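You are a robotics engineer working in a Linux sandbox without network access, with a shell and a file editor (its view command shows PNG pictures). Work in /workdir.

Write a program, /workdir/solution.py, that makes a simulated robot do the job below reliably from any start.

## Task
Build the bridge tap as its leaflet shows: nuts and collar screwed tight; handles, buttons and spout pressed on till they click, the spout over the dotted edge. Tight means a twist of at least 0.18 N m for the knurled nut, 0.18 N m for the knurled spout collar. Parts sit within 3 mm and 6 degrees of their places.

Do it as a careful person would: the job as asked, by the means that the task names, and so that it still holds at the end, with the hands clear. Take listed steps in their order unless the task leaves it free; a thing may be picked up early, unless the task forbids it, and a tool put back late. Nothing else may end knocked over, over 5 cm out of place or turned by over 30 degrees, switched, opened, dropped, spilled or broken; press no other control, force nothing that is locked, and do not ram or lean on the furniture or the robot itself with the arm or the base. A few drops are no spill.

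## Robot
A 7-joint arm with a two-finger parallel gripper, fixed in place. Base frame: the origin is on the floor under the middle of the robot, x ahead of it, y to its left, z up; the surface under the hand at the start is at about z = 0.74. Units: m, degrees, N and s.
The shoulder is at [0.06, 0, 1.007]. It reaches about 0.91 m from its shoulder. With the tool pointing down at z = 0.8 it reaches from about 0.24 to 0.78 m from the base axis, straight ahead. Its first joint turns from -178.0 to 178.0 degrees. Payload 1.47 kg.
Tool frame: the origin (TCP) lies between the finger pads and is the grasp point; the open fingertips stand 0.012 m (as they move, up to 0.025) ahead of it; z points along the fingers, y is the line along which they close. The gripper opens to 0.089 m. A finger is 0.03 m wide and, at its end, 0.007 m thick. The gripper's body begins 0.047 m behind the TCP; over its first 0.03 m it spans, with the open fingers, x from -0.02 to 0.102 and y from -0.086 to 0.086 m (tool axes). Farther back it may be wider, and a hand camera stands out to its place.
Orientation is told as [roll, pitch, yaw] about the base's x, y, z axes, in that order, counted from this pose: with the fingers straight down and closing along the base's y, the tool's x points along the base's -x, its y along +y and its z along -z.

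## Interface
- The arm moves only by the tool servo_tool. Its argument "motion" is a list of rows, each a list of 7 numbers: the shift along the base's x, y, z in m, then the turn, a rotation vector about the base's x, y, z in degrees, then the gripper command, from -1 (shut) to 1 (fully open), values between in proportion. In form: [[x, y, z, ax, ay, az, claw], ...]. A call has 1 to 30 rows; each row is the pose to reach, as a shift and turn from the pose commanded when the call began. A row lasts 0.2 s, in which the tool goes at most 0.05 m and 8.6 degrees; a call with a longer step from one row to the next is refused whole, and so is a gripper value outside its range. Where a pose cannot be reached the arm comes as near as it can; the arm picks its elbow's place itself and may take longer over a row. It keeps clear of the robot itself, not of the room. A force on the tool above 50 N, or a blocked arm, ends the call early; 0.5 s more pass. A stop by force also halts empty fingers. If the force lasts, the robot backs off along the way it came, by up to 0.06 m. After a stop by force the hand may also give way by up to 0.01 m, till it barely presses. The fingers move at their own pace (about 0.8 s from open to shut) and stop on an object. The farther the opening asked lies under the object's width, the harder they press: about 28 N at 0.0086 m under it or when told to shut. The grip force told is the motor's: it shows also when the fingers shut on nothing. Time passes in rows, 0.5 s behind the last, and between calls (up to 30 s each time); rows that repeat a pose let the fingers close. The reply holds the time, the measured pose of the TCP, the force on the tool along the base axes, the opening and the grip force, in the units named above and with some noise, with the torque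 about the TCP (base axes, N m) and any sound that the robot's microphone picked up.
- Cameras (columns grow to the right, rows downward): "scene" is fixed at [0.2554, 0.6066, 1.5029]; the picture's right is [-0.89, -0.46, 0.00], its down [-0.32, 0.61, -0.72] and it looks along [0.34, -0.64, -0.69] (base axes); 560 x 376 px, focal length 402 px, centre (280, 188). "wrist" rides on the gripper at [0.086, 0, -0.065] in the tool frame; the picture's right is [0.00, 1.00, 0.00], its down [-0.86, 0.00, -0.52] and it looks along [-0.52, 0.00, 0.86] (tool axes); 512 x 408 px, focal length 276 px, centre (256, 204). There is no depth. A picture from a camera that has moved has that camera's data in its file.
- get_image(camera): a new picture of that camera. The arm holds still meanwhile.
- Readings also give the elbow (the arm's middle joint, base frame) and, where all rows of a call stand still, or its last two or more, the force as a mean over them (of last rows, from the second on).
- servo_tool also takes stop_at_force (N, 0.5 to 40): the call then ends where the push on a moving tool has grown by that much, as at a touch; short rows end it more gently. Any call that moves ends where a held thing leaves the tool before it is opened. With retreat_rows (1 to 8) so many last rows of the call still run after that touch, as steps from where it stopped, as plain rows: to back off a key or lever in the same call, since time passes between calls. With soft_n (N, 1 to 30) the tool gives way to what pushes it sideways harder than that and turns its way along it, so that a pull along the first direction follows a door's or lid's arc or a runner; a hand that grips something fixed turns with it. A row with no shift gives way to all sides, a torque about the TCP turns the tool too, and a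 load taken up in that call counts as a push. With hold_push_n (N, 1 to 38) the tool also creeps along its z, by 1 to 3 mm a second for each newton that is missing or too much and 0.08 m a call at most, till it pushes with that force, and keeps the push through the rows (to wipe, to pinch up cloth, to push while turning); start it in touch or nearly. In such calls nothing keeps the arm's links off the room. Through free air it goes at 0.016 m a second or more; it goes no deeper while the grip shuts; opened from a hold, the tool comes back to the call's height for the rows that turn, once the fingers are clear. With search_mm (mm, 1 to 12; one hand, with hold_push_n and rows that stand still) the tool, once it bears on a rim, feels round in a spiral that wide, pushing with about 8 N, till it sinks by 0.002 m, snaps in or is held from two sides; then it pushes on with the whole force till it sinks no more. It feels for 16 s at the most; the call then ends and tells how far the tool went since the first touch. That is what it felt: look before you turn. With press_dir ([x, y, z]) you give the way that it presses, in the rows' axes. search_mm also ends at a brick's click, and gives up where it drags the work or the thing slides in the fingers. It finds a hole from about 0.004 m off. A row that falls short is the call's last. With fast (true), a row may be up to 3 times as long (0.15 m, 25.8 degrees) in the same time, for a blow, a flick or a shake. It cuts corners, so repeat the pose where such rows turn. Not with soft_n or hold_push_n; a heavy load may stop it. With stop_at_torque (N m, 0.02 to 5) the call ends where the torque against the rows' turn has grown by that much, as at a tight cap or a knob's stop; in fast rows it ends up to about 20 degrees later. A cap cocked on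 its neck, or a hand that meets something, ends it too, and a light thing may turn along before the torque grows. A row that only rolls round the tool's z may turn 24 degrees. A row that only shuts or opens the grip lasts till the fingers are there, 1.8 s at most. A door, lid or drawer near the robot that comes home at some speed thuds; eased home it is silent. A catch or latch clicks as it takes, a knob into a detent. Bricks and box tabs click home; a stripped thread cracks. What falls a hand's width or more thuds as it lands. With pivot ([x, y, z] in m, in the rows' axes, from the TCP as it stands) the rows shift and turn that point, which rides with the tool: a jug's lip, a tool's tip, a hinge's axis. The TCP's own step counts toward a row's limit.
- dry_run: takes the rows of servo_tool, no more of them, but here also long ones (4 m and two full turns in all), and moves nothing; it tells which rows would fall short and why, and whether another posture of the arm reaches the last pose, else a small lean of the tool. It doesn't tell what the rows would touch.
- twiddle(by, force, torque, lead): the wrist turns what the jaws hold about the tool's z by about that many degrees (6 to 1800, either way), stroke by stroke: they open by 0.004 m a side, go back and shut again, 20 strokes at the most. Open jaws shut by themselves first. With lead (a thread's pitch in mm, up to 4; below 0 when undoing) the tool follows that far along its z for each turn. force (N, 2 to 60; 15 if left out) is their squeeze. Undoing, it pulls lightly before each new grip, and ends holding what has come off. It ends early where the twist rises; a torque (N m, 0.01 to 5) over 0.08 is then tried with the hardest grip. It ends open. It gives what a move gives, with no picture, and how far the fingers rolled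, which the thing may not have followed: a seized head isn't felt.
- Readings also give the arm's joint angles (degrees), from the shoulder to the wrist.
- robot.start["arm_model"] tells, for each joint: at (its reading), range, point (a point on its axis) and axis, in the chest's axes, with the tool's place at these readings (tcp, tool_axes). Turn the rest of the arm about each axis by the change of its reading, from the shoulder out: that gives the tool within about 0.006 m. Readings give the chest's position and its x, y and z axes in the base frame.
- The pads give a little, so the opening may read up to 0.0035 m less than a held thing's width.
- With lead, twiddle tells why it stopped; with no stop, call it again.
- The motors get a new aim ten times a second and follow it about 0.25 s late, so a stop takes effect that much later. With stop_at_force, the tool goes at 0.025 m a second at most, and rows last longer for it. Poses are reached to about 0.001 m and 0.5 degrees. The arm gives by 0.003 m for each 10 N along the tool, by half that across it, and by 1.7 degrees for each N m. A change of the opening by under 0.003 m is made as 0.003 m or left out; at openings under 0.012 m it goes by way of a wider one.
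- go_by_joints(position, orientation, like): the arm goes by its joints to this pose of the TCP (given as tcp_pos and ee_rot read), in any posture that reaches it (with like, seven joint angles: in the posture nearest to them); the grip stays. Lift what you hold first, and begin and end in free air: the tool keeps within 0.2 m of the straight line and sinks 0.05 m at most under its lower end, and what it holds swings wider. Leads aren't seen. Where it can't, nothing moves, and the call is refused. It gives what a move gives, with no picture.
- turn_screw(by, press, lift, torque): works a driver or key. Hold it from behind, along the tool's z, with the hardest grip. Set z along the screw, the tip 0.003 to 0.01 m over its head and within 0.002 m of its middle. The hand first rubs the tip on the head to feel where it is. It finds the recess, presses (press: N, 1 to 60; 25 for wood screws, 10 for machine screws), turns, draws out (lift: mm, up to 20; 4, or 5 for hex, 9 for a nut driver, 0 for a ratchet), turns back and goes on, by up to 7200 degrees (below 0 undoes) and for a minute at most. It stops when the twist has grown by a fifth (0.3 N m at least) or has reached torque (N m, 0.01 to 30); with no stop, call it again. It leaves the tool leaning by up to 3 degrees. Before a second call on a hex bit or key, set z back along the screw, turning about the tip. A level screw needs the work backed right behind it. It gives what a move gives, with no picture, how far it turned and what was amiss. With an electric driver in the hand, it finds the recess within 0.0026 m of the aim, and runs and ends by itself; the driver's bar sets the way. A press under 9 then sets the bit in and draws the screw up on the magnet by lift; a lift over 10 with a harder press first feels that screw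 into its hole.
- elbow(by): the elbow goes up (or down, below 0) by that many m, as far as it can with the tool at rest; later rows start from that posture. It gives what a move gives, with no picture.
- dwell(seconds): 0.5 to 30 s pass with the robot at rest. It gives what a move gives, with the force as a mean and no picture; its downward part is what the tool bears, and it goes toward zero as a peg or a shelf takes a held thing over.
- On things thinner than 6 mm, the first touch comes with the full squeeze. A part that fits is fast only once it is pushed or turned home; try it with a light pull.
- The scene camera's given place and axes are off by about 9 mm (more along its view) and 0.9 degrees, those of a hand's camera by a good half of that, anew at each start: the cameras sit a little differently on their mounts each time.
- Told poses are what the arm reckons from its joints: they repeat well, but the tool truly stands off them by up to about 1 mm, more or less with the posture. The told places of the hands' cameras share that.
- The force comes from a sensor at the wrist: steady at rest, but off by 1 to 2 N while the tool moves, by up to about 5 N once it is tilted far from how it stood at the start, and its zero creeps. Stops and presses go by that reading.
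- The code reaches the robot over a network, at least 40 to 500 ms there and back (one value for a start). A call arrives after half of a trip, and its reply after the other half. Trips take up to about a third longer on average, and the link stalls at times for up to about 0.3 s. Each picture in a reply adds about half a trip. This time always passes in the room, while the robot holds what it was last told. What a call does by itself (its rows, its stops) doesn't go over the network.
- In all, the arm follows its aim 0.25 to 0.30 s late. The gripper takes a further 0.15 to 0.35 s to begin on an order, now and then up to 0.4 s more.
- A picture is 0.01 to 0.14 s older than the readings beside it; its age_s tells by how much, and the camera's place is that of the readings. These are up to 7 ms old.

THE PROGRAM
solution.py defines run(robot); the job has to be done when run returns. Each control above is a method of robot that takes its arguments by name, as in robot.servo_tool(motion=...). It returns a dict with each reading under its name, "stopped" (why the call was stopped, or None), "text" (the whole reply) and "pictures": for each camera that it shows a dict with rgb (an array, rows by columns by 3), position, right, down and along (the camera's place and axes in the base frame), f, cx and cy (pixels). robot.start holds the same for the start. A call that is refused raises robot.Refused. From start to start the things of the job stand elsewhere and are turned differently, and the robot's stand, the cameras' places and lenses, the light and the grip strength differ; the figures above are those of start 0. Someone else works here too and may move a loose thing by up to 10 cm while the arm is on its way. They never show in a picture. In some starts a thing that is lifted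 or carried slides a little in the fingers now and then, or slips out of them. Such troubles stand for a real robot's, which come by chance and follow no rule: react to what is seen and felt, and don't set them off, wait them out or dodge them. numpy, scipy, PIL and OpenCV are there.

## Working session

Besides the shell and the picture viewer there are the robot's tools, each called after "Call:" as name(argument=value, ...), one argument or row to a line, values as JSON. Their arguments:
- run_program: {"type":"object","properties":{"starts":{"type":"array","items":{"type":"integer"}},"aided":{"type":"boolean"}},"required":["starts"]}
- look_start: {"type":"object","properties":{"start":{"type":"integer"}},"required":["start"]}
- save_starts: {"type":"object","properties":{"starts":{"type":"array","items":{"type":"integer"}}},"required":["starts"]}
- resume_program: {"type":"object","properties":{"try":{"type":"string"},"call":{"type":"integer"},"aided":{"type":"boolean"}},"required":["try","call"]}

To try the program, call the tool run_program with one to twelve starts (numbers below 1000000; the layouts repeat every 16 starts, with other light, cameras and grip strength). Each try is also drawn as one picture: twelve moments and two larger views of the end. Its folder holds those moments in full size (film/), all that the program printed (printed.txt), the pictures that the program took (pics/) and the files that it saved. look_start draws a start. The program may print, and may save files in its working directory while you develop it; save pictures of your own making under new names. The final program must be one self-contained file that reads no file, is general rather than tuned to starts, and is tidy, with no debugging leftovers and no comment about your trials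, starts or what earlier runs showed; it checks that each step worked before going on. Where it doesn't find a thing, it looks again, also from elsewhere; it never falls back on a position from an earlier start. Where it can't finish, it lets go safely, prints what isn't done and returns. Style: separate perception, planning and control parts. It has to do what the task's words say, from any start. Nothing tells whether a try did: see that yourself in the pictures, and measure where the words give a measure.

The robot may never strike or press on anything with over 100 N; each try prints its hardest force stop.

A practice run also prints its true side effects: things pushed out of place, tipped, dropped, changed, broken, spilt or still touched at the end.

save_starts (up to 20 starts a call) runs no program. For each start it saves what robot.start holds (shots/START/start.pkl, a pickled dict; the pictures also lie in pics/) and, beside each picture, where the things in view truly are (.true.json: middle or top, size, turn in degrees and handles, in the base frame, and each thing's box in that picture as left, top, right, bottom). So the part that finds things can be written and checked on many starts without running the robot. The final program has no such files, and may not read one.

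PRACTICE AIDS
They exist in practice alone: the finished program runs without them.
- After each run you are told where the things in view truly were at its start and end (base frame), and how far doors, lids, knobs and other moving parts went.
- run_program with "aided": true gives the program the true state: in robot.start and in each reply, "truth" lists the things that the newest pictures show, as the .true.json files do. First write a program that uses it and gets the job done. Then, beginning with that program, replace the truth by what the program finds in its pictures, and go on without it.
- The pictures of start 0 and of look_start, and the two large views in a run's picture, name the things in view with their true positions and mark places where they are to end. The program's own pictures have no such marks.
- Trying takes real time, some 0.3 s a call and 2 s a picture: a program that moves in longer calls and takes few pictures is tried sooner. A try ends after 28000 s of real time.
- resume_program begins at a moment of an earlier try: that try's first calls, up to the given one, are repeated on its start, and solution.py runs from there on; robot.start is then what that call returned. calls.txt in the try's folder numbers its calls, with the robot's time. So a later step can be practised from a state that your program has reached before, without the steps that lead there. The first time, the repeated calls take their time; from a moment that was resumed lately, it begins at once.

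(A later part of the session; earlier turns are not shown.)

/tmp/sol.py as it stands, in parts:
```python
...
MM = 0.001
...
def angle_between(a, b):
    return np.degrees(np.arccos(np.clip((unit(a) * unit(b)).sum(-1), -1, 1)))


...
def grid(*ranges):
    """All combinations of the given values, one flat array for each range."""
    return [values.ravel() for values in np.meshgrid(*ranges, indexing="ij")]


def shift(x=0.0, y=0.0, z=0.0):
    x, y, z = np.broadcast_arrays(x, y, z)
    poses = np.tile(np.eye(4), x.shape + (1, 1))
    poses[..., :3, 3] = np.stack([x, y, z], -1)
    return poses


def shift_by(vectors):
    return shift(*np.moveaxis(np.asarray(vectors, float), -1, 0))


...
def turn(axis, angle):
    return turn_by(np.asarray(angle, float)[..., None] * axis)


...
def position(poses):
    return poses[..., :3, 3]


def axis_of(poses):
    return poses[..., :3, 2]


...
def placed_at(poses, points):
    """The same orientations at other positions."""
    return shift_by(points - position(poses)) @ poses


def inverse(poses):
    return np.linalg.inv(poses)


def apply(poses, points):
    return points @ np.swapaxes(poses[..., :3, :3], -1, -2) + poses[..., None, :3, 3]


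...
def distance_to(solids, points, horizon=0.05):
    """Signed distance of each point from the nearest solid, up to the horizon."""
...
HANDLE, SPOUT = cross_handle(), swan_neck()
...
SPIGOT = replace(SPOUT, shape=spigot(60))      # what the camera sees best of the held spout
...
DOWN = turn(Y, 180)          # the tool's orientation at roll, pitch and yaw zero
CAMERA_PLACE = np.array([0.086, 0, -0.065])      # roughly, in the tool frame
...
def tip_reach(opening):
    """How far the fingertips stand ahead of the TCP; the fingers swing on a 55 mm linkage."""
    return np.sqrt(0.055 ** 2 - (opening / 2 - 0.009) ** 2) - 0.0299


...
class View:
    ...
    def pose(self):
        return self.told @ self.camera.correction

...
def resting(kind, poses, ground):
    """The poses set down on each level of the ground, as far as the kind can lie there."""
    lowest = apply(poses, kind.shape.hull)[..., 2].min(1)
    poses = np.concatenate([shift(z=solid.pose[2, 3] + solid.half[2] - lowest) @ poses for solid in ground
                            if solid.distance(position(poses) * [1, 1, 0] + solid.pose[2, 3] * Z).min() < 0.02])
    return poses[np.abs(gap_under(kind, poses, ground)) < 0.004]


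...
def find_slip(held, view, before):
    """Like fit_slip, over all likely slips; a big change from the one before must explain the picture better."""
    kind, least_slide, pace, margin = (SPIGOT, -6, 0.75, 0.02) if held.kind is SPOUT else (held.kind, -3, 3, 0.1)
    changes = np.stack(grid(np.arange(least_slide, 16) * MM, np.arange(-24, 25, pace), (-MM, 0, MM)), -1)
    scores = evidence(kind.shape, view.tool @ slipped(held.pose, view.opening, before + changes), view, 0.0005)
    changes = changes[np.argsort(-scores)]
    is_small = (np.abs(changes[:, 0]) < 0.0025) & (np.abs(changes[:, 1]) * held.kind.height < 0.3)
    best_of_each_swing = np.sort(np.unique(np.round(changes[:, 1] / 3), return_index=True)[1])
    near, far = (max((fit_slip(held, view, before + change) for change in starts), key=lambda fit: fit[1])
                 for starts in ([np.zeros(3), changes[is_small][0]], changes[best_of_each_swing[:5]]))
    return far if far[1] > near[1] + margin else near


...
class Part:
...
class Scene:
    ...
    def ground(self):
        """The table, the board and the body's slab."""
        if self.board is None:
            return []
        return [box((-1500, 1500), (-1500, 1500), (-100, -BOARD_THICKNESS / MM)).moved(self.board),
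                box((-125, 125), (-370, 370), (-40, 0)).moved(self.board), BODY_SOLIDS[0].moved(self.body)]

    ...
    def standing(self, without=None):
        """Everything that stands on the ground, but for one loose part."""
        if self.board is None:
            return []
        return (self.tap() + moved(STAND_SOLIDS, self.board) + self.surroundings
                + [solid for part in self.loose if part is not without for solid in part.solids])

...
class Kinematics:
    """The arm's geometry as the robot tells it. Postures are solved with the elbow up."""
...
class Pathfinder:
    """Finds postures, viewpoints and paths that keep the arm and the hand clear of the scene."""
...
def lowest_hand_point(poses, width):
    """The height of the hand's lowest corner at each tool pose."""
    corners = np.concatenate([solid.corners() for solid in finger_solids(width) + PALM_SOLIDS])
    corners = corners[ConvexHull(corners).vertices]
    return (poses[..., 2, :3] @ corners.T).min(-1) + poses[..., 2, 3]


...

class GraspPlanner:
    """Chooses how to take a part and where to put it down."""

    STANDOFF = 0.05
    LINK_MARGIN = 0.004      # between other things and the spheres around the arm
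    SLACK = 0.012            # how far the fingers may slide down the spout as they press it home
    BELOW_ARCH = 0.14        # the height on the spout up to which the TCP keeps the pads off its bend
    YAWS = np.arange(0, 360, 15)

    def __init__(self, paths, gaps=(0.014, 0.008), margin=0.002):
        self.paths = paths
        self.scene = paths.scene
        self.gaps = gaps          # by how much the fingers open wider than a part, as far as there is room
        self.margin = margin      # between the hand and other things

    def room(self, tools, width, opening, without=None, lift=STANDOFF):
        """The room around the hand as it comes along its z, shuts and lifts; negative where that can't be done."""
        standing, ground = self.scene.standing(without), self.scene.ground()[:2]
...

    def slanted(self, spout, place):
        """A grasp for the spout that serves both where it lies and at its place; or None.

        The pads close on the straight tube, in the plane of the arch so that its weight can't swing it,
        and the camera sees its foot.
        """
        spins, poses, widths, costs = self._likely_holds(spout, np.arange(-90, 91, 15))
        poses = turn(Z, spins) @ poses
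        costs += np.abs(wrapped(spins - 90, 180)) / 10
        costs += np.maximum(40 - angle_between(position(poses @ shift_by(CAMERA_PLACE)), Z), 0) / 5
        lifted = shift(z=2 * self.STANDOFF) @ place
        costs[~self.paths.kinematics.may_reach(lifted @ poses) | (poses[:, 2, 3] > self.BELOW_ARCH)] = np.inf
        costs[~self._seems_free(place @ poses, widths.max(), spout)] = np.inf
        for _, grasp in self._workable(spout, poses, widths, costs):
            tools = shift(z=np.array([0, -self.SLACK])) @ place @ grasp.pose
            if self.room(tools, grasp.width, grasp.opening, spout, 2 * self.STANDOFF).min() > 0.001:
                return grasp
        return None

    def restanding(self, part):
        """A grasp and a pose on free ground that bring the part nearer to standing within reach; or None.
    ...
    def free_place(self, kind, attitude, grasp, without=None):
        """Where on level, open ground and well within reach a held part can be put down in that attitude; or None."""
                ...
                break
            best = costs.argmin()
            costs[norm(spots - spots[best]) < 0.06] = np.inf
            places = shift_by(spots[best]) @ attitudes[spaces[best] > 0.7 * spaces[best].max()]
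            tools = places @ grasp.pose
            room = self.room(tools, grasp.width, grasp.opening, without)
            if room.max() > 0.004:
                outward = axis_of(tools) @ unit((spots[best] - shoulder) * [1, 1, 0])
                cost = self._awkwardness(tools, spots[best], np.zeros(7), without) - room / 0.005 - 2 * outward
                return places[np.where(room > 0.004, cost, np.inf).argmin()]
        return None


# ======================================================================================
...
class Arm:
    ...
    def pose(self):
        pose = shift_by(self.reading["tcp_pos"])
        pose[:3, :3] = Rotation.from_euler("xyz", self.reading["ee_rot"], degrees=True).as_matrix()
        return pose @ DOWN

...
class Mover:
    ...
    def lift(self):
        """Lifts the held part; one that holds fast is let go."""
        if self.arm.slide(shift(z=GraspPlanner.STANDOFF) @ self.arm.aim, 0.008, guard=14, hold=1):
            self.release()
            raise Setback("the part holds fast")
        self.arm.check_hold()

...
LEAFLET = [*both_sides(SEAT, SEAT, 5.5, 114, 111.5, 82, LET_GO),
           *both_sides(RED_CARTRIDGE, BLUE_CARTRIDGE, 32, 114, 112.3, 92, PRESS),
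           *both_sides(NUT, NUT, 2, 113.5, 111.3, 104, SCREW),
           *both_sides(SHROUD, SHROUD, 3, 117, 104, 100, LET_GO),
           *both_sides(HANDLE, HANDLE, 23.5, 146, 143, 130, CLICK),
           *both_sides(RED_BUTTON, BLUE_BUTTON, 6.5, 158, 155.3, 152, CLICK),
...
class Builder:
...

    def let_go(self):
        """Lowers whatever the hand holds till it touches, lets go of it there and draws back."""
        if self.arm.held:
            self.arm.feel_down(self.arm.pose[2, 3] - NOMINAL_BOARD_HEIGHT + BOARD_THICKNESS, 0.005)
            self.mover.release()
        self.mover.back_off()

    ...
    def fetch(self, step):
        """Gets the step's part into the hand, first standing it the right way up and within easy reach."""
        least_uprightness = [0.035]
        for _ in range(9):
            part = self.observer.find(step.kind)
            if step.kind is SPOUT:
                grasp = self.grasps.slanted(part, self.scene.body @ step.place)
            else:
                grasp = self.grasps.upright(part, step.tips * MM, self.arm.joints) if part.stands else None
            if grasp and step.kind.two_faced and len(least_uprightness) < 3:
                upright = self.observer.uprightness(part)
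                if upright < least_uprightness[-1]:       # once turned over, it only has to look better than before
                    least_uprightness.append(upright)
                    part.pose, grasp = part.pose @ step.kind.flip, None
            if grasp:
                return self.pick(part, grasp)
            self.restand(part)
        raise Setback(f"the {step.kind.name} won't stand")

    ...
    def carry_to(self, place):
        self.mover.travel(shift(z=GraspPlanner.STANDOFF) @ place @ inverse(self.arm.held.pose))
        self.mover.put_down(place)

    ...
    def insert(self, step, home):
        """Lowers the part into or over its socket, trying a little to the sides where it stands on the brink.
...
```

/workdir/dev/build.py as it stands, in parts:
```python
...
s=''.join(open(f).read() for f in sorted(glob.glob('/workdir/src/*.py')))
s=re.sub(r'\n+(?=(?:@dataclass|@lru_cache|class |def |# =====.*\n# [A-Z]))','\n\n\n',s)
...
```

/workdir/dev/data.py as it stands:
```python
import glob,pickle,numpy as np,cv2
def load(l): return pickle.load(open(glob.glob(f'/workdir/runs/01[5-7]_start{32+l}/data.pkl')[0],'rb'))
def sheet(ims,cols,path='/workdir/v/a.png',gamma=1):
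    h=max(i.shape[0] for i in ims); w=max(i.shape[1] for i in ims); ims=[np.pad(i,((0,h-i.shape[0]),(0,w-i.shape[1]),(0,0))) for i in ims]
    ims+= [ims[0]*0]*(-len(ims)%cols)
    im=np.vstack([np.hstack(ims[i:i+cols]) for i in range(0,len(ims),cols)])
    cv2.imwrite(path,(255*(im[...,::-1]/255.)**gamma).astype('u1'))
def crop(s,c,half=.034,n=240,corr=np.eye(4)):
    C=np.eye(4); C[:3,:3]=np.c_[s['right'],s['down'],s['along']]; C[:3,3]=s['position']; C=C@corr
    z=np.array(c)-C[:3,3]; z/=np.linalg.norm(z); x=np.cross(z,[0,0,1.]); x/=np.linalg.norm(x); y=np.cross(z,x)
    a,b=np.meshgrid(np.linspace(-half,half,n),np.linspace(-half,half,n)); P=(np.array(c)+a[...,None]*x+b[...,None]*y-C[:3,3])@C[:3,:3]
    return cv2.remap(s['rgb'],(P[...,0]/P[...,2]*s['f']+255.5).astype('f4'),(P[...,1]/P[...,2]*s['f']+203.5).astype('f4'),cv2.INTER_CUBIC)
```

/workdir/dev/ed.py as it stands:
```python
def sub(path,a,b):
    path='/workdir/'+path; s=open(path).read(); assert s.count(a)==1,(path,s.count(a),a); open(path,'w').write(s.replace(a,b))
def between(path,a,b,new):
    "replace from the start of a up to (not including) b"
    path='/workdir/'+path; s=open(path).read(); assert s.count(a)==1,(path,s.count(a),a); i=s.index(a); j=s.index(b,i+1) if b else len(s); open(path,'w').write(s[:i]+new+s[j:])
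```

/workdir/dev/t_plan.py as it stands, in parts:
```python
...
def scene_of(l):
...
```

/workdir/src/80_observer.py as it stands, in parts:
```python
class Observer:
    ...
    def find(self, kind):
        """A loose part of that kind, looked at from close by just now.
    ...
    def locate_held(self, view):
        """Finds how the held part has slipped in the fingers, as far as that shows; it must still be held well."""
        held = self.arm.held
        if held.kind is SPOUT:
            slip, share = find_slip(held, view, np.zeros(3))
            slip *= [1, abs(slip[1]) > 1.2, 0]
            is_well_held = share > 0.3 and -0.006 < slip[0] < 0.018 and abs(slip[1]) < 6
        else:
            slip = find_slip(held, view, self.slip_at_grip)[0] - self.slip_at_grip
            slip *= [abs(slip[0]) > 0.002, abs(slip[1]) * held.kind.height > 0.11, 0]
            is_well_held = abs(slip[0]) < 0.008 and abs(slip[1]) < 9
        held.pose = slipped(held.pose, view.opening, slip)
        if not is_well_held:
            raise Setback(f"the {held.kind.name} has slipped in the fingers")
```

```bash
cd /workdir/dev; grep get_image ../runs/034_start154/calls.txt | awk '{printf "%s ", $1}' | cut -c1-330; cat > t_x.py <<'E'
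from base import *
from PIL import Image
import json
ims=[]
for n in(1193,1210,1236,1251):
    p=f'/workdir/runs/034_start154/pics/{n}_wrist'; ims.append(np.array(Image.open(p+'.png').convert('RGB'))); print(json.load(open(p+'.json')))
sheet(ims,2)
E
echo; OMP_NUM_THREADS=1 python3 t_x.py | cut -c1-400
```

```text
5 8 11 14 17 21 24 28 31 34 37 40 43 46 49 53 58 61 65 68 71 74 78 88 92 106 109 113 117 122 127 133 137 145 153 158 174 177 184 187 192 196 206 212 255 258 261 265 275 292 295 298 302 312 318 362 365 368 372 380 395 398 401 405 413 418 435 438 443 446 452 456 460 464 471 499 502 505 523 527 531 535 545 560 563 566 570 579 585 6

{'position': [0.4249, -0.3406, 0.8584], 'right': [-0.9637, -0.0041, -0.267], 'down': [-0.1968, 0.6869, 0.6997], 'along': [0.1806, 0.7268, -0.6627], 'f': 275.9, 'cx': 256.0, 'cy': 204.0, 'age_s': 0.095}
{'position': [0.5921, 0.2627, 1.1355], 'right': [-0.9658, -0.2591, -0.0002], 'down': [-0.1869, 0.6972, -0.692], 'along': [0.1795, -0.6684, -0.7219], 'f': 275.9, 'cx': 256.0, 'cy': 204.0, 'age_s': 0.097}
{'position': [0.298, -0.2817, 0.901], 'right': [0.6958, -0.7182, 0.0005], 'down': [-0.6248, -0.6056, -0.4928], 'along': [0.3542, 0.3426, -0.8702], 'f': 275.9, 'cx': 256.0, 'cy': 204.0, 'age_s': 0.127}
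{'position': [0.6098, 0.3246, 1.0628], 'right': [1.0, -0.0003, -0.0009], 'down': [0.0007, -0.4825, 0.876], 'along': [-0.0007, -0.876, -0.4825], 'f': 275.9, 'cx': 256.0, 'cy': 204.0, 'age_s': 0.121}
```

View /workdir/v/a.png

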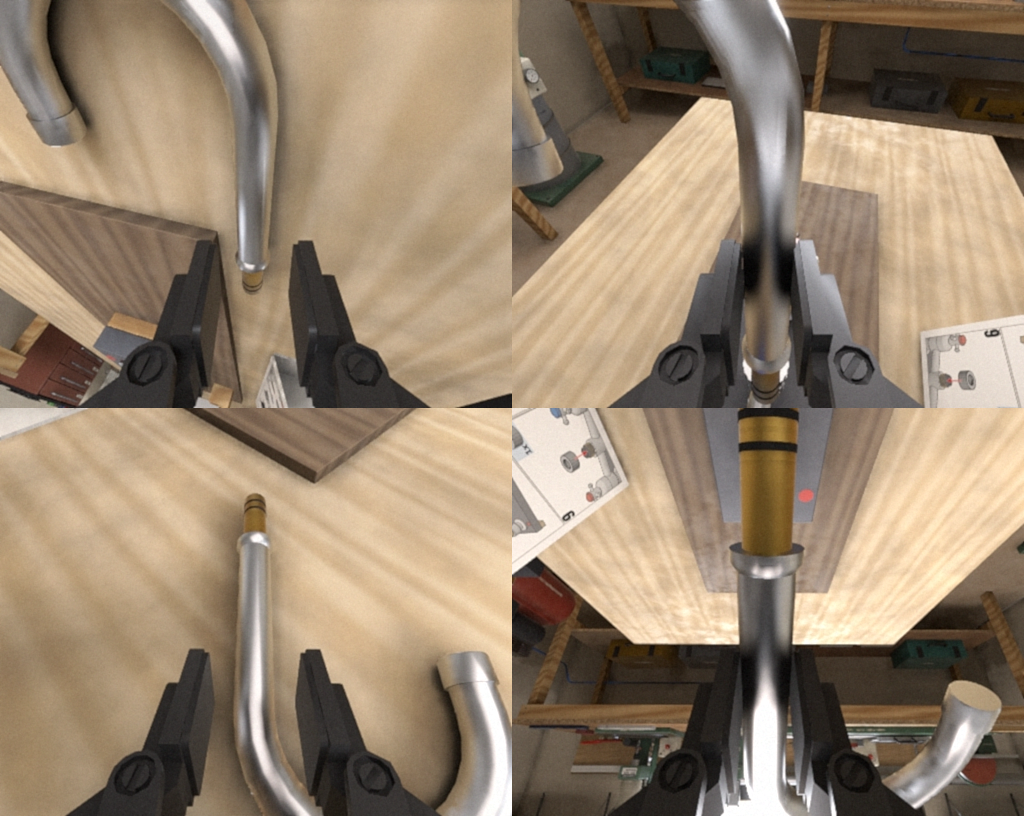

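```bash
cd /workdir/dev; grep -h "restanding(<spout" ../runs/03[23]*/log.txt | cut -c1-200; cat > t_x.py <<'E'
from t_plan import *
for l in (10,8,12,14,15,7,11,5):
    d,sc=scene_of(l); kin=Kinematics(d['start']); gp=GraspPlanner(Pathfinder(kin,sc)); sp=sc.loose[0]; r=gp.restanding(sp)
    home=sc.body@LEAFLET[-1].place; sc.loose=[sp]; sc.mounted=[Part(s.kind,s.place) for s in LEAFLET[:-1]]
    msg=''
    for spin in (90,270):
        for lean in (-60,-45,-30,-15,15,30,45,60):
            g=turn(Z,spin)@shift(z=.11)@turn(Y,lean)@DOWN@shift(z=.008-tip_reach(.02)); a=angle_between(position(g@shift_by(CAMERA_PLACE)),Z)
            if a>30: msg+=' [%d %d a%.0f %s]'%(spin,lean,a,'ok' if gp.room(shift(z=np.array([0,-.012]))@home@g,.02,.034,sp,.1).min()>.001 else '--')
    sp.pose=r[1]; g=gp.slanted(sp,home)
    print(l,msg,'\n   laid',position(r[1]),'axis',axis_of(r[1]),'y up',r[1][2,1],g and (angle_between(position(g.pose@shift_by(CAMERA_PLACE)),Z).round(),axis_of(g.pose)))
E
OMP_NUM_THREADS=1 python3 t_x.py
```

```text
#518 1068s restanding(<spout [522.  464.7 862.9] tilt 0 einf>) -> (<g w20/34 lean 30>, [ 456.  -132.6  751.3] t90 y-0) 
#259 465s restanding(<spout [ 727.5 -216.2  862.1] tilt 0 einf>) -> (<g w20/34 lean 90>, [ 535.4 -422.5  750.5] t90 y60) 
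#1006 1926s restanding(<spout collar [725.8 224.4 762.7] tilt 0 e88>) ->  
#1006 1926s restanding(<spout collar [725.8 224.4 762.7] tilt 0 e88>) -> (<g w36/50 lean 0>, [ 470.4 -321.1  740.2] t0 y81) 
#801 1617s restanding(<spout bush [788.5 125.  746. ] tilt 0 e101>) ->  
#801 1617s restanding(<spout bush [788.5 125.  746. ] tilt 0 e101>) -> (<g w22/36 lean 8>, [ 471.  -320.8  740. ] t0 y148) 
#833 1697s restanding(<spout bush [788.5 124.9 746. ] tilt 0 e104>) -> (<g w22/36 lean 8>, [ 471.  -310.8  740. ] t0 y167) 
#895 1627s restanding(<spout bush [785.3 208.6 745.1] tilt 0 e118>) -> (<g w22/36 lean 15>, [469.9 319.6 739.4] t0 y67) 
#1029 1843s restanding(<spout collar [575.9 345.2 756. ] tilt 91 e79>) -> (<g w36/50 lean 45>, [468.6 330.3 741.6] t8 y74) 
#1067 1901s restanding(<spout collar [470.1 330.3 749.7] tilt 180 e129>) -> (<g w36/50 lean 120>, [475.1 320.5 756.9] t90 y30) 
#1101 1960s restanding(<spout collar [471.4 331.2 758. ] tilt 98 e63>) -> (<g w36/50 lean 68>, [468.8 328.5 741.5] t8 y-20) 
#2111 3898s restanding(<spout collar [472.2 332.3 757.4] tilt 89 e91>) -> (<g w36/50 lean 38>, [469.9 319.6 739.1] t0 y-154) 
#1786 3622s restanding(<spout collar [725.7 124.3 762.9] tilt 0 e153>) -> (<g w36/50 lean 0>, [560.9 138.9 752.4] t0 y-172) 
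#497 990s restanding(<spout [521.5 465.1 862.7] tilt 0 binf s1.00 e0>) -> (<g w20/34 lean 30>, [456.2 -71.3 751. ] t90 y-15) 
#238 424s restanding(<spout [ 727.6 -215.   862.5] tilt 0 binf s1.00 e0>) -> (<g w20/34 lean 90>, [ 536.1 -412.4  750.9] t90 y60) 
#1051 1968s restanding(<spout bush [774.2 290.1 750.8] tilt 45 b3.3 s0.59 e96>) -> (<g w22/36 lean 60>, [469.3 309.1 739.7] t0 y34) 
#937 1624s restanding(<spout bush [785.4 208.2 746. ] tilt 0 b3.6 s0.71 e112>) -> (<g w22/36 lean 15>, [ 469.8 -330.9  740.3] t0 y-35) 
#1040 1789s restanding(<spout collar [575.9 345.1 757. ] tilt 90 b2.7 s0.46 e85>) -> (<g w36/50 lean 60>, [470.1 329.1 740. ] t0 y130) 
#1078 1846s restanding(<spout collar [469.4 328.5 750.2] tilt 179 binf s0.56 e142>) -> (<g w36/50 lean 120>, [475.3 320.  757.8] t90 y30) 
#1115 1909s restanding(<spout collar [471.9 330.3 758. ] tilt 89 binf s0.51 e87>) -> (<g w36/50 lean 38>, [470.1 329.1 740. ] t0 y-150) 
#941 1901s restanding(<spout collar [639.6 331.9 756.4] tilt 26 b3.2 s0.54 e164>) -> (<g w36/50 lean 8>, [469.9 328.5 739.4] t0 y-151) 
10  [90 -60 a56 --] [90 -45 a48 ok] [90 -30 a40 ok] [90 -15 a32 ok] [270 -60 a56 --] [270 -45 a48 --] [270 -30 a40 ok] [270 -15 a32 ok] 
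   laid [ 0.454 -0.111  0.751] axis [-0. -1.  0.] y up 1.0 (np.float64(43.0), array([-0.   , -0.5  , -0.866]))
8  [90 -60 a56 --] [90 -45 a48 ok] [90 -30 a40 ok] [90 -15 a32 ok] [270 -60 a56 --] [270 -45 a48 ok] [270 -30 a40 ok] [270 -15 a32 ok] 
   laid [ 0.551 -0.41   0.75 ] axis [-0.966  0.259  0.   ] y up -1.0 (np.float64(52.0), array([ 0.   ,  0.707, -0.707]))
12  [90 -60 a56 --] [90 -45 a48 ok] [90 -30 a40 ok] [90 -15 a32 ok] [270 -60 a56 --] [270 -45 a48 ok] [270 -30 a40 ok] [270 -15 a32 ok] 
   laid [0.39  0.25  0.749] axis [0.259 0.966 0.   ] y up -1.0 (np.float64(52.0), array([ 0.   ,  0.707, -0.707]))
14  [90 -60 a56 --] [90 -45 a48 ok] [90 -30 a40 ok] [90 -15 a32 ok] [270 -60 a56 --] [270 -45 a48 ok] [270 -30 a40 ok] [270 -15 a32 ok] 
   laid [0.376 0.262 0.75 ] axis [0. 1. 0.] y up -1.0 (np.float64(52.0), array([ 0.   ,  0.707, -0.707]))
15  [90 -60 a56 --] [90 -45 a48 ok] [90 -30 a40 ok] [90 -15 a32 ok] [270 -60 a56 --] [270 -45 a48 ok] [270 -30 a40 ok] [270 -15 a32 ok] 
   laid [ 0.498 -0.456  0.751] axis [-0.707  0.707  0.   ] y up -1.0 (np.float64(52.0), array([ 0.   ,  0.707, -0.707]))
7  [90 -60 a56 --] [90 -45 a48 ok] [90 -30 a40 ok] [90 -15 a32 ok] [270 -60 a56 --] [270 -45 a48 ok] [270 -30 a40 ok] [270 -15 a32 ok] 
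   laid [-0.03  -0.562  0.75 ] axis [0.707 0.707 0.   ] y up -1.0 (np.float64(52.0), array([ 0.   ,  0.707, -0.707]))
11  [90 -60 a56 --] [90 -45 a48 ok] [90 -30 a40 ok] [90 -15 a32 ok] [270 -60 a56 --] [270 -45 a48 --] [270 -30 a40 --] [270 -15 a32 --] 
   laid [ 0.466 -0.388  0.75 ] axis [-0.259  0.966  0.   ] y up -1.0000000000000002 (np.float64(52.0), array([ 0.   ,  0.707, -0.707]))
5  [90 -60 a56 --] [90 -45 a48 ok] [90 -30 a40 ok] [90 -15 a32 ok] [270 -60 a56 --] [270 -45 a48 --] [270 -30 a40 --] [270 -15 a32 --] 
   laid [0.44  0.132 0.75 ] axis [0.5   0.866 0.   ] y up -0.9999999999999999 (np.float64(52.0), array([ 0.   ,  0.707, -0.707]))
```

```bash
cd /workdir; cat > /tmp/e.py <<'E'
import sys; sys.path.insert(0,'/workdir/dev')
from ed import *
f='src/58_grasps.py'
sub(f,'''    def slanted(self, spout, place):''','''    def slanted(self, spout, place, must_see_foot=True):''')
sub(f,'''        The pads close on the straight tube, in the plane of the arch so that its weight can't swing it,
        and the camera sees its foot.
''','''        The pads close on the straight tube, in the plane of the arch so that its weight can't swing it.
''')
sub(f,'''        costs += np.maximum(40 - angle_between(position(poses @ shift_by(CAMERA_PLACE)), Z), 0) / 5
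''','''        if must_see_foot:
            costs += np.where(sees_foot(poses), np.maximum(40 - sight_of_foot(poses), 0) / 5, np.inf)
''')
sub(f,'''class GraspPlanner:''','''def sight_of_foot(grasps):
    """The angle between the held spout's tube and the camera's line of sight to its foot."""
    return angle_between(position(grasps @ shift_by(CAMERA_PLACE)), Z)


def sees_foot(grasps):
    return sight_of_foot(grasps) > 30


class GraspPlanner:''')
sub(f,'''    YAWS = np.arange(0, 360, 15)
''','''    YAWS = np.arange(0, 360, 15)
    SLANTED = turn(Z, (90, 270)) @ shift(z=0.11) @ turn(Y, -30) @ DOWN @ shift(z=-0.017)      # typical, on the spout
''')
sub(f,'''- room / 0.005 - 2 * outward
''','''- room / 0.005 - 2 * outward
                if kind is SPOUT:      # it should lie so that it can be taken up for mounting
                    rooms = [self.room(places @ hold, grasp.width, grasp.opening, without) for hold in self.SLANTED]
                    cost += 10 * (np.maximum(*rooms) < 0.002)
''')
f='src/90_job.py'
sub(f,'''        for _ in range(9):
            part = self.observer.find(step.kind)
            if step.kind is SPOUT:
                grasp = self.grasps.slanted(part, self.scene.body @ step.place)
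''','''        for moves in range(9):
            part = self.observer.find(step.kind)
            if step.kind is SPOUT:
                grasp = self.grasps.slanted(part, self.scene.body @ step.place, must_see_foot=moves < 2)
''')
between(f,'        held = self.arm.held\n        self.mover.lift()','    def let_go','''        held = self.arm.held
        with suppress(NoWay):      # it is high up already
            self.mover.lift()
        grasp = replace(self.arm.grasp, pose=inverse(held.pose))
        attitudes = list(turn(X, (90, -90))) if held.kind is SPOUT else [np.eye(4)]
        attitudes.append(placed_at(self.arm.pose @ held.pose, np.zeros(3)))
        for attitude, grasps in product(attitudes, self.all_grasps):
            lowest = apply(attitude, held.kind.shape.hull)[:, 2].min()
            aloft = max(0, lowest + 0.003 - lowest_hand_point(attitude @ grasp.pose, grasp.width))
            place = grasps.free_place(held.kind, shift(z=aloft - lowest) @ attitude, grasp) if aloft < 0.02 else None
            if place is not None and self.arm.held:
                with suppress(NoWay):
                    self.carry_to(place)
                    self.begun = None
                    return
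        self.let_go()

''')
sub('src/80_observer.py','''        if held.kind is SPOUT:
            slip, share''','''        if held.kind is SPOUT:
            if not sees_foot(self.arm.grasp.pose):
                return
            slip, share''')
sub('src/36_search.py','''    kind, least_slide, pace, margin = (SPIGOT, -6, 0.75, 0.02) if held.kind is SPOUT else (held.kind, -3, 3, 0.1)
    changes = np.stack(grid(np.arange(least_slide, 16) * MM, np.arange(-24, 25, pace), (-MM, 0, MM)), -1)
''','''    if held.kind is SPOUT:
        kind, slides, swings, margin = SPIGOT, np.arange(-6, 16), np.arange(-36, 37, 0.75), 0.02
    else:
        kind, slides, swings, margin = held.kind, np.arange(-3, 16), np.arange(-24, 25, 3), 0.1
    changes = np.stack(grid(slides * MM, swings, (-MM, 0, MM)), -1)
''')
E
python3 /tmp/e.py; python3 dev/build.py /tmp/sol.py; cd dev; cat > t_x.py <<'E'
from t_plan import *
R=np.random.default_rng(1)
for l in map(int,sys.argv[1:]):
    d,sc=scene_of(l); kin=Kinematics(d['start']); gp=GraspPlanner(Pathfinder(kin,sc)); sp=sc.loose[0]
    home=sc.body@LEAFLET[-1].place; sc.loose=[sp]; sc.mounted=[Part(s.kind,s.place) for s in LEAFLET[:-1]]; msg=''; t0=time.time()
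    for side in(90,-90):
      for k in range(3):
        while True:
            P=sc.board@shift(R.uniform(-.25,.15),R.uniform(-.4,.4),0)@turn(Z,R.uniform(0,360))@turn(X,side)@shift_by(-SPOUT.shape.middle); Q=resting(SPOUT,P[None],sc.ground())
            if len(Q) and distance_to(sc.standing(sp),apply(Q[0],SPOUT.skin)).min()>.005: break
        sp.pose=Q[0]; msg+=' %+d:'%(side/90)
        for m in range(4):
            g=gp.slanted(sp,home,m<2)
            if g: msg+='ok' if sees_foot(g.pose) else 'BLIND'; break
            r=gp.restanding(sp)
            if not r: msg+='NONE'; break
            sp.pose=r[1]; msg+='r'
        else: msg+='FAIL'
    print(l,msg,'%.0fs'%(time.time()-t0),flush=True)
E
(OMP_NUM_THREADS=1 timeout 550 python3 t_x.py 0 4 5 7 > /tmp/p0.txt 2>&1 &  OMP_NUM_THREADS=1 timeout 550 python3 t_x.py 8 10 11 15 > /tmp/p1.txt 2>&1; wait); cat /tmp/p0.txt /tmp/p1.txt
```

```text
undefined set()
unused ['run', '_']
foreign attrs on own objects set()
2624 lines; long: 0
0  +1:ok +1:ok +1:ok -1:rok -1:rok -1:ok 3s
4  +1:ok +1:ok +1:ok -1:ok -1:rok -1:ok 3s
5  +1:rrrrFAIL +1:ok +1:rrrrFAIL -1:ok -1:rok -1:ok 6s
7  +1:ok +1:ok +1:ok -1:rok -1:ok -1:ok 3s
8  +1:ok +1:ok +1:ok -1:rok -1:rok -1:rok 6s
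Traceback (most recent call last):
  File "/workdir/dev/t_x.py", line 13, in <module>
    g=gp.slanted(sp,home,m<2)
  File "/workdir/src/58_grasps.py", line 157, in slanted
    costs[~self._seems_free(place @ poses, widths.max(), spout)] = np.inf
                                           ~~~~~~~~~~^^
ValueError: zero-size array to reduction operation maximum which has no identity
```

```bash
cd /workdir; cat > /tmp/e.py <<'E'
import sys; sys.path.insert(0,'/workdir/dev')
from ed import *
sub('src/58_grasps.py','place @ poses, widths.max(), spout)','place @ poses, SPOUT.bands[0].width, spout)')
E
python3 /tmp/e.py; cd dev; sed -i 's/range(3):$/range(6):/' t_x.py; (OMP_NUM_THREADS=1 timeout 550 python3 t_x.py 13 15 9 > /tmp/p0.txt 2>&1 &  OMP_NUM_THREADS=1 timeout 550 python3 t_x.py 10 11 > /tmp/p1.txt 2>&1; wait); cat /tmp/p0.txt /tmp/p1.txt
```

```text
13  +1:ok +1:ok +1:ok +1:ok +1:ok +1:ok -1:rok -1:ok -1:ok -1:ok -1:ok -1:ok 7s
15  +1:ok +1:ok +1:ok +1:rok +1:ok +1:ok -1:ok -1:rok -1:ok -1:ok -1:ok -1:ok 6s
9  +1:ok +1:ok +1:ok +1:ok +1:ok +1:rok -1:ok -1:ok -1:rok -1:ok -1:ok -1:rok 8s
10  +1:rok +1:rrok +1:ok +1:rok +1:rok +1:NONE -1:NONE -1:NONE -1:rok -1:rok -1:NONE -1:rok 8s
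11  +1:ok +1:ok +1:ok +1:rok +1:ok +1:ok -1:ok -1:rok -1:ok -1:ok -1:ok -1:ok 6s
```

```bash
cd /workdir; cat > /tmp/e.py <<'E'
import sys; sys.path.insert(0,'/workdir/dev')
from ed import *
f='src/58_grasps.py'
sub(f,'''    def slanted(self, spout, place, must_see_foot=True):''','''    def slanted(self, spout, place):''')
sub(f,'''        The pads close on the straight tube, in the plane of the arch so that its weight can't swing it.
''','''        The pads close on the straight tube, in the plane of the arch so that its weight can't swing it,
        and the camera sees its foot.
''')
sub(f,'''        if must_see_foot:
            costs += np.where(sees_foot(poses), np.maximum(40 - sight_of_foot(poses), 0) / 5, np.inf)
''','''        sight_of_foot = angle_between(position(poses @ shift_by(CAMERA_PLACE)), Z)
        costs += np.where(sight_of_foot > 30, np.maximum(40 - sight_of_foot, 0) / 5, np.inf)
''')
between(f,'def sight_of_foot(grasps)','class GraspPlanner:','')
f='src/90_job.py'
sub(f,'for moves in range(9):','for _ in range(9):')
sub(f,', must_see_foot=moves < 2','')
sub('src/80_observer.py','''            if not sees_foot(self.arm.grasp.pose):
                return
''','')
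E
python3 /tmp/e.py; python3 dev/build.py /tmp/sol.py; cp dev/stub_inject.py solution.py; cat solution.py; rm -rf /tmp/src_bak035; cp -r src /tmp/src_bak035; df -h /workdir | tail -1
```

```text
undefined set()
unused ['run', '_']
foreign attrs on own objects set()
2614 lines; long: 0
VERBOSE=('press','drag')
INJECT=True
exec(compile(open('/workdir/dev/harness.py').read(),'/workdir/dev/harness.py','exec'))
/dev/vda        252G   11G   71G  14% /
```

Call:
run_program(
  starts=[170,186,165,171,172,174,160,169],
  aided=true,
)

```text
start 170: the program ran to its end; ended at 2700 s after 1404 calls; force stops 0; side effects: none; picture: runs/035_start170/film.png
truly, at the start (base frame, m): valve seat middle [0.548, -0.073, 0.757], turned 24.0 degrees; red tap cartridge middle [0.619, 0.408, 0.779], turned -13.0 degrees; valve shroud middle [0.708, 0.138, 0.765], turned -88.0 degrees; valve seat middle [0.505, 0.348, 0.757], turned 129.0 degrees; blue tap cartridge middle [0.782, 0.042, 0.752], turned 92.0 degrees; valve shroud middle [0.691, 0.387, 0.765], turned 107.0 degrees; spout bush middle [0.499, -0.025, 0.758], turned -137.0 degrees; knurled nut middle [0.742, -0.126, 0.755], turned -79.0 degrees; cross handle middle [0.654, -0.061, 0.766], turned -84.0 degrees; red index button middle [0.561, 0.519, 0.76], turned -119.0 degrees; knurled nut middle [0.719, 0.547, 0.758], turned -151.0 degrees; cross handle middle [0.605, 0.465, 0.766], turned 90.0 degrees; blue index button middle [0.741, -0.179, 0.748], turned -23.0 degrees; knurled spout collar middle [0.603, -0.13, 0.762], turned 120.0 degrees; swan neck spout middle [0.522, 0.465, 0.863], turned 180.0 degrees; tap leaflet middle [0.344, 0.293, 0.873], turned 87.0 degrees
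truly, at the end (base frame, m): valve shroud middle [0.611, 0.11, 0.865], turned -83.0 degrees; valve shroud middle [0.611, 0.29, 0.865], turned 94.0 degrees; cross handle middle [0.61, 0.29, 0.896], turned 0.0 degrees; red index button middle [0.61, 0.11, 0.912], turned 162.0 degrees; cross handle middle [0.61, 0.11, 0.896], turned 90.0 degrees; blue index button middle [0.61, 0.29, 0.912], turned 23.0 degrees; knurled spout collar middle [0.61, 0.2, 0.876], turned 150.0 degrees; swan neck spout middle [0.665, 0.201, 0.955], turned 91.0 degrees; tap body middle [0.61, 0.2, 0.814], turned 90.0 degrees; tap kit board middle [0.61, 0.2, 0.808], turned 90.0 degrees; tap leaflet middle [0.344, 0.293, 0.873], turned 87.0 degrees
mounted 15 retries 4 []  t2700 rss542

start 186: the program ran to its end; ended at 2929 s after 1476 calls; force stops 0; side effects: none; picture: runs/035_start186/film.png
truly, at the start (base frame, m): valve seat middle [0.548, -0.073, 0.757], turned 24.0 degrees; red tap cartridge middle [0.619, 0.408, 0.779], turned -13.0 degrees; valve shroud middle [0.708, 0.138, 0.765], turned -88.0 degrees; valve seat middle [0.505, 0.348, 0.757], turned 129.0 degrees; blue tap cartridge middle [0.782, 0.042, 0.752], turned 92.0 degrees; valve shroud middle [0.691, 0.387, 0.765], turned 107.0 degrees; spout bush middle [0.499, -0.025, 0.758], turned -137.0 degrees; knurled nut middle [0.742, -0.126, 0.755], turned -79.0 degrees; cross handle middle [0.654, -0.061, 0.766], turned -84.0 degrees; red index button middle [0.561, 0.519, 0.76], turned -119.0 degrees; knurled nut middle [0.719, 0.547, 0.758], turned -151.0 degrees; cross handle middle [0.605, 0.465, 0.766], turned 90.0 degrees; blue index button middle [0.741, -0.179, 0.748], turned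 -23.0 degrees; knurled spout collar middle [0.603, -0.13, 0.762], turned 120.0 degrees; swan neck spout middle [0.522, 0.465, 0.863], turned 180.0 degrees; tap leaflet middle [0.344, 0.293, 0.873], turned 87.0 degrees
truly, at the end (base frame, m): valve shroud middle [0.611, 0.11, 0.865], turned -94.0 degrees; valve shroud middle [0.611, 0.291, 0.865], turned 123.0 degrees; cross handle middle [0.61, 0.11, 0.896], turned 1.0 degrees; red index button middle [0.61, 0.11, 0.912], turned -135.0 degrees; cross handle middle [0.61, 0.29, 0.896], turned 92.0 degrees; blue index button middle [0.61, 0.29, 0.912], turned 16.0 degrees; knurled spout collar middle [0.61, 0.2, 0.876], turned 159.0 degrees; swan neck spout middle [0.669, 0.202, 0.953], turned 93.0 degrees; tap body middle [0.61, 0.2, 0.814], turned 90.0 degrees
mounted 14 retries 15 ['stopped, as too many tries went wrong; not done: spout (middle)']  t2929 rss542

start 165: the program ran to its end; ended at 2627 s after 1352 calls; force stops 0; side effects: none; picture: runs/035_start165/film.png
truly, at the start (base frame, m): valve seat middle [0.555, -0.039, 0.757], turned -94.0 degrees; red tap cartridge middle [0.555, -0.426, 0.779], turned -120.0 degrees; valve shroud middle [0.503, -0.101, 0.762], turned -40.0 degrees; valve seat middle [0.556, -0.208, 0.757], turned -179.0 degrees; blue tap cartridge middle [0.644, -0.059, 0.779], turned -111.0 degrees; valve shroud middle [0.763, -0.399, 0.765], turned 11.0 degrees; spout bush middle [0.736, -0.109, 0.758], turned 46.0 degrees; knurled nut middle [0.587, 0.101, 0.758], turned -128.0 degrees; cross handle middle [0.645, 0.015, 0.766], turned -90.0 degrees; red index button middle [0.524, -0.353, 0.76], turned 89.0 degrees; knurled nut middle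 [0.52, -0.571, 0.758], turned 167.0 degrees; cross handle middle [0.665, -0.491, 0.766], turned 115.0 degrees; blue index button middle [0.66, 0.085, 0.76], turned -90.0 degrees; knurled spout collar middle [0.725, 0.025, 0.762], turned -90.0 degrees; swan neck spout middle [0.728, -0.515, 0.863], turned 0.0 degrees
truly, at the end (base frame, m): valve shroud middle [0.64, -0.159, 0.865], turned 0.0 degrees; valve shroud middle [0.64, -0.341, 0.865], turned 27.0 degrees; cross handle middle [0.64, -0.16, 0.896], turned -91.0 degrees; red index button middle [0.64, -0.16, 0.912], turned 126.0 degrees; cross handle middle [0.64, -0.34, 0.896], turned -90.0 degrees; blue index button middle [0.64, -0.34, 0.912], turned 174.0 degrees; knurled spout collar middle [0.64, -0.25, 0.876], turned 145.0 degrees; swan neck spout middle [0.585, -0.25, 0.955], turned -90.0 degrees; tap body middle [0.64, -0.25, 0.814], turned -90.0 degrees; tap kit board middle [0.64, -0.25, 0.808], turned -90.0 degrees; tap leaflet middle [0.928, -0.309, 0.873], turned -92.0 degrees
mounted 15 retries 9 []  t2627 rss539

start 171: the program ran to its end; ended at 2825 s after 1562 calls; force stops 0; side effects: none; picture: runs/035_start171/film.png
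truly, at the start (base frame, m): valve seat middle [0.545, 0.087, 0.745], turned -157.0 degrees; red tap cartridge middle [0.636, -0.298, 0.779], turned -156.0 degrees; valve shroud middle [0.688, 0.073, 0.765], turned 20.0 degrees; valve seat middle [0.639, -0.256, 0.757], turned 175.0 degrees; blue tap cartridge middle [0.582, 0.262, 0.779], turned 153.0 degrees; valve shroud middle [0.839, -0.229, 0.753], turned 105.0 degrees; spout bush middle [0.75, 0.114, 0.758], turned 131.0 degrees; knurled nut middle [0.581, -0.071, 0.758], turned -165.0 degrees; cross handle middle [0.695, 0.165, 0.766], turned -90.0 degrees; red index button middle [0.585, -0.42, 0.76], turned 93.0 degrees; knurled nut middle [0.642, -0.479, 0.755], turned -138.0 degrees; cross handle middle [0.607, -0.362, 0.766], turned 1.0 degrees; blue index button middle [0.507, 0.156, 0.749], turned -96.0 degrees; knurled spout collar middle [0.554, 0.033, 0.758], turned -82.0 degrees; swan neck spout middle [0.778, -0.365, 0.863], turned 0.0 degrees
truly, at the end (base frame, m): valve shroud middle [0.689, -0.01, 0.865], turned 10.0 degrees; valve shroud middle [0.69, -0.191, 0.865], turned -170.0 degrees; cross handle middle [0.69, -0.01, 0.896], turned -91.0 degrees; red index button middle [0.69, -0.01, 0.912], turned 110.0 degrees; cross handle middle [0.69, -0.19, 0.896], turned 0.0 degrees; blue index button middle [0.69, -0.19, 0.912], turned -159.0 degrees; knurled spout collar middle [0.69, -0.1, 0.876], turned -168.0 degrees; swan neck spout middle [0.635, -0.102, 0.955], turned -88.0 degrees; tap body middle [0.69, -0.1, 0.814], turned -90.0 degrees; tap kit board middle [0.69, -0.1, 0.808], turned -90.0 degrees; tap leaflet middle [0.975, -0.1, 0.873], turned -90.0 degrees
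mounted 15 retries 10 []  t2824 rss543

start 172: the program ran to its end; ended at 2847 s after 1280 calls; force stops 0; side effects: none; picture: runs/035_start172/film.png
truly, at the start (base frame, m): valve seat middle [0.533, -0.023, 0.757], turned -6.0 degrees; red tap cartridge middle [0.743, -0.074, 0.779], turned -147.0 degrees; valve shroud middle [0.731, 0.226, 0.765], turned -8.0 degrees; valve seat middle [0.796, -0.033, 0.745], turned -43.0 degrees; blue tap cartridge middle [0.516, -0.076, 0.779], turned 4.0 degrees; valve shroud middle [0.809, -0.306, 0.753], turned -67.0 degrees; spout bush middle [0.754, 0.154, 0.758], turned 104.0 degrees; knurled nut middle [0.574, 0.245, 0.758], turned 27.0 degrees; cross handle middle [0.657, 0.314, 0.766], turned -60.0 degrees; red index button middle [0.599, -0.38, 0.76], turned 82.0 degrees; knurled nut middle [0.506, -0.205, 0.754], turned -103.0 degrees; cross handle middle [0.569, -0.291, 0.766], turned 31.0 degrees; blue index button middle [0.538, 0.087, 0.76], turned -52.0 degrees; knurled spout collar middle [0.551, 0.18, 0.762], turned -129.0 degrees; swan neck spout middle [0.728, -0.315, 0.863], turned 0.0 degrees
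truly, at the end (base frame, m): valve shroud middle [0.64, -0.14, 0.865], turned -40.0 degrees; valve shroud middle [0.641, 0.04, 0.865], turned -44.0 degrees; cross handle middle [0.64, -0.14, 0.896], turned -90.0 degrees; red index button middle [0.64, 0.04, 0.912], turned 122.0 degrees; cross handle middle [0.64, 0.04, 0.896], turned 91.0 degrees; blue index button middle [0.64, -0.14, 0.912], turned -70.0 degrees; knurled spout collar middle [0.64, -0.05, 0.876], turned -158.0 degrees; swan neck spout middle [0.585, -0.049, 0.955], turned -91.0 degrees; tap body middle [0.64, -0.05, 0.814], turned -90.0 degrees; tap kit board middle [0.64, -0.05, 0.808], turned -90.0 degrees; tap leaflet middle [0.925, -0.001, 0.873], turned -90.0 degrees
mounted 15 retries 7 []  t2846 rss543

start 174: the program ran to its end; ended at 2307 s after 1299 calls; force stops 0; side effects: none; picture: runs/035_start174/film.png
truly, at the start (base frame, m): valve seat middle [0.538, -0.082, 0.757], turned 180.0 degrees; red tap cartridge middle [0.639, -0.266, 0.779], turned -14.0 degrees; valve shroud middle [0.681, 0.136, 0.765], turned 179.0 degrees; valve seat middle [0.748, -0.076, 0.757], turned 91.0 degrees; blue tap cartridge middle [0.702, 0.221, 0.779], turned -19.0 degrees; valve shroud middle [0.774, -0.161, 0.763], turned 81.0 degrees; spout bush middle [0.76, 0.124, 0.758], turned 96.0 degrees; knurled nut middle [0.541, 0.324, 0.757], turned 175.0 degrees; cross handle middle [0.645, 0.215, 0.766], turned -90.0 degrees; red index button middle [0.66, -0.385, 0.76], turned -90.0 degrees; knurled nut middle [0.541, -0.352, 0.758], turned -51.0 degrees; cross handle middle [0.796, -0.313, 0.754], turned -86.0 degrees; blue index button middle [0.599, 0.275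, 0.76], turned 38.0 degrees; knurled spout collar middle [0.532, 0.263, 0.762], turned -5.0 degrees; swan neck spout middle [0.728, -0.315, 0.863], turned 0.0 degrees; tap body middle [0.64, -0.05, 0.814], turned -90.0 degrees
truly, at the end (base frame, m): valve shroud middle [0.64, 0.04, 0.865], turned 179.0 degrees; valve shroud middle [0.64, -0.141, 0.865], turned 47.0 degrees; cross handle middle [0.64, 0.04, 0.896], turned -1.0 degrees; red index button middle [0.64, 0.04, 0.912], turned 124.0 degrees; cross handle middle [0.64, -0.14, 0.896], turned -89.0 degrees; blue index button middle [0.64, -0.14, 0.912], turned 8.0 degrees; knurled spout collar middle [0.64, -0.05, 0.876], turned -43.0 degrees; swan neck spout middle [0.585, -0.05, 0.955], turned -91.0 degrees; tap body middle [0.64, -0.05, 0.814], turned -90.0 degrees; tap kit board middle [0.64, -0.05, 0.808], turned -90.0 degrees; tap leaflet middle [0.907, 0.013, 0.873], turned -90.0 degrees
mounted 15 retries 12 []  t2307 rss538

start 160: the program ran to its end; ended at 2184 s after 1185 calls; force stops 0; side effects: none; picture: runs/035_start160/film.png
truly, at the start (base frame, m): valve seat middle [0.549, 0.146, 0.757], turned -179.0 degrees; red tap cartridge middle [0.799, -0.166, 0.758], turned 110.0 degrees; valve shroud middle [0.545, 0.048, 0.765], turned 19.0 degrees; blue tap cartridge middle [0.589, 0.36, 0.752], turned 178.0 degrees; valve shroud middle [0.554, -0.292, 0.765], turned 172.0 degrees; spout bush middle [0.76, 0.092, 0.758], turned -122.0 degrees; knurled nut middle [0.674, 0.127, 0.758], turned 166.0 degrees; cross handle middle [0.645, 0.215, 0.766], turned -90.0 degrees; red index button middle [0.66, -0.416, 0.76], turned 18.0 degrees; knurled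 nut middle [0.535, -0.375, 0.758], turned -111.0 degrees; cross handle middle [0.669, -0.318, 0.766], turned 162.0 degrees; blue index button middle [0.563, 0.274, 0.76], turned -131.0 degrees; knurled spout collar middle [0.598, 0.135, 0.762], turned -175.0 degrees; swan neck spout middle [0.728, -0.315, 0.863], turned 0.0 degrees
truly, at the end (base frame, m): valve shroud middle [0.64, 0.04, 0.865], turned -63.0 degrees; valve shroud middle [0.639, -0.139, 0.865], turned -167.0 degrees; cross handle middle [0.64, 0.04, 0.896], turned -90.0 degrees; red index button middle [0.64, 0.04, 0.912], turned 39.0 degrees; cross handle middle [0.64, -0.14, 0.896], turned -90.0 degrees; blue index button middle [0.64, -0.14, 0.912], turned -178.0 degrees; knurled spout collar middle [0.64, -0.05, 0.876], turned -164.0 degrees; swan neck spout middle [0.585, -0.05, 0.955], turned -90.0 degrees; tap body middle [0.64, -0.05, 0.814], turned -90.0 degrees; tap kit board middle [0.64, -0.05, 0.808], turned -90.0 degrees; tap leaflet middle [0.915, -0.025, 0.873], turned -91.0 degrees
mounted 15 retries 5 []  t2183 rss569

start 169: the program ran to its end; ended at 2667 s after 1293 calls; force stops 0; side effects: none; picture: runs/035_start169/film.png
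truly, at the start (base frame, m): valve seat middle [0.521, -0.116, 0.757], turned 119.0 degrees; red tap cartridge middle [0.551, -0.3, 0.779], turned 171.0 degrees; valve shroud middle [0.5, 0.24, 0.761], turned -100.0 degrees; valve seat middle [0.565, -0.18, 0.757], turned -90.0 degrees; blue tap cartridge middle [0.54, 0.027, 0.779], turned 99.0 degrees; valve shroud middle [0.748, -0.101, 0.765], turned -178.0 degrees; spout bush middle [0.797, 0.121, 0.746], turned -130.0 degrees; knurled nut middle [0.665, 0.26, 0.758], turned -52.0 degrees; cross handle middle [0.542, 0.119, 0.766], turned 7.0 degrees; red index button middle [0.437, -0.332, 0.749], turned 19.0 degrees; knurled nut middle [0.59, -0.35, 0.758], turned -14.0 degrees; cross handle middle [0.642, -0.197, 0.766], turned 33.0 degrees; blue index button middle [0.664, 0.191, 0.76], turned 123.0 degrees; knurled spout collar middle [0.594, 0.243, 0.762], turned -57.0 degrees; swan neck spout middle [0.728, -0.265, 0.863], turned 0.0 degrees
truly, at the end (base frame, m): valve shroud middle [0.639, 0.09, 0.865], turned 91.0 degrees; valve shroud middle [0.64, -0.09, 0.865], turned -178.0 degrees; cross handle middle [0.64, 0.09, 0.896], turned 0.0 degrees; red index button middle [0.64, 0.09, 0.912], turned -34.0 degrees; cross handle middle [0.64, -0.09, 0.896], turned 0.0 degrees; blue index button middle [0.64, -0.09, 0.912], turned 109.0 degrees; knurled spout collar middle [0.64, 0.0, 0.876], turned -79.0 degrees; swan neck spout middle [0.585, 0.0, 0.955], turned -90.0 degrees; tap body middle [0.64, 0.0, 0.814], turned -90.0 degrees; tap kit board middle [0.64, 0.0, 0.808], turned -90.0 degrees; tap leaflet middle [0.918, -0.081, 0.873], turned -89.0 degrees
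mounted 15 retries 8 []  t2666 rss604
```

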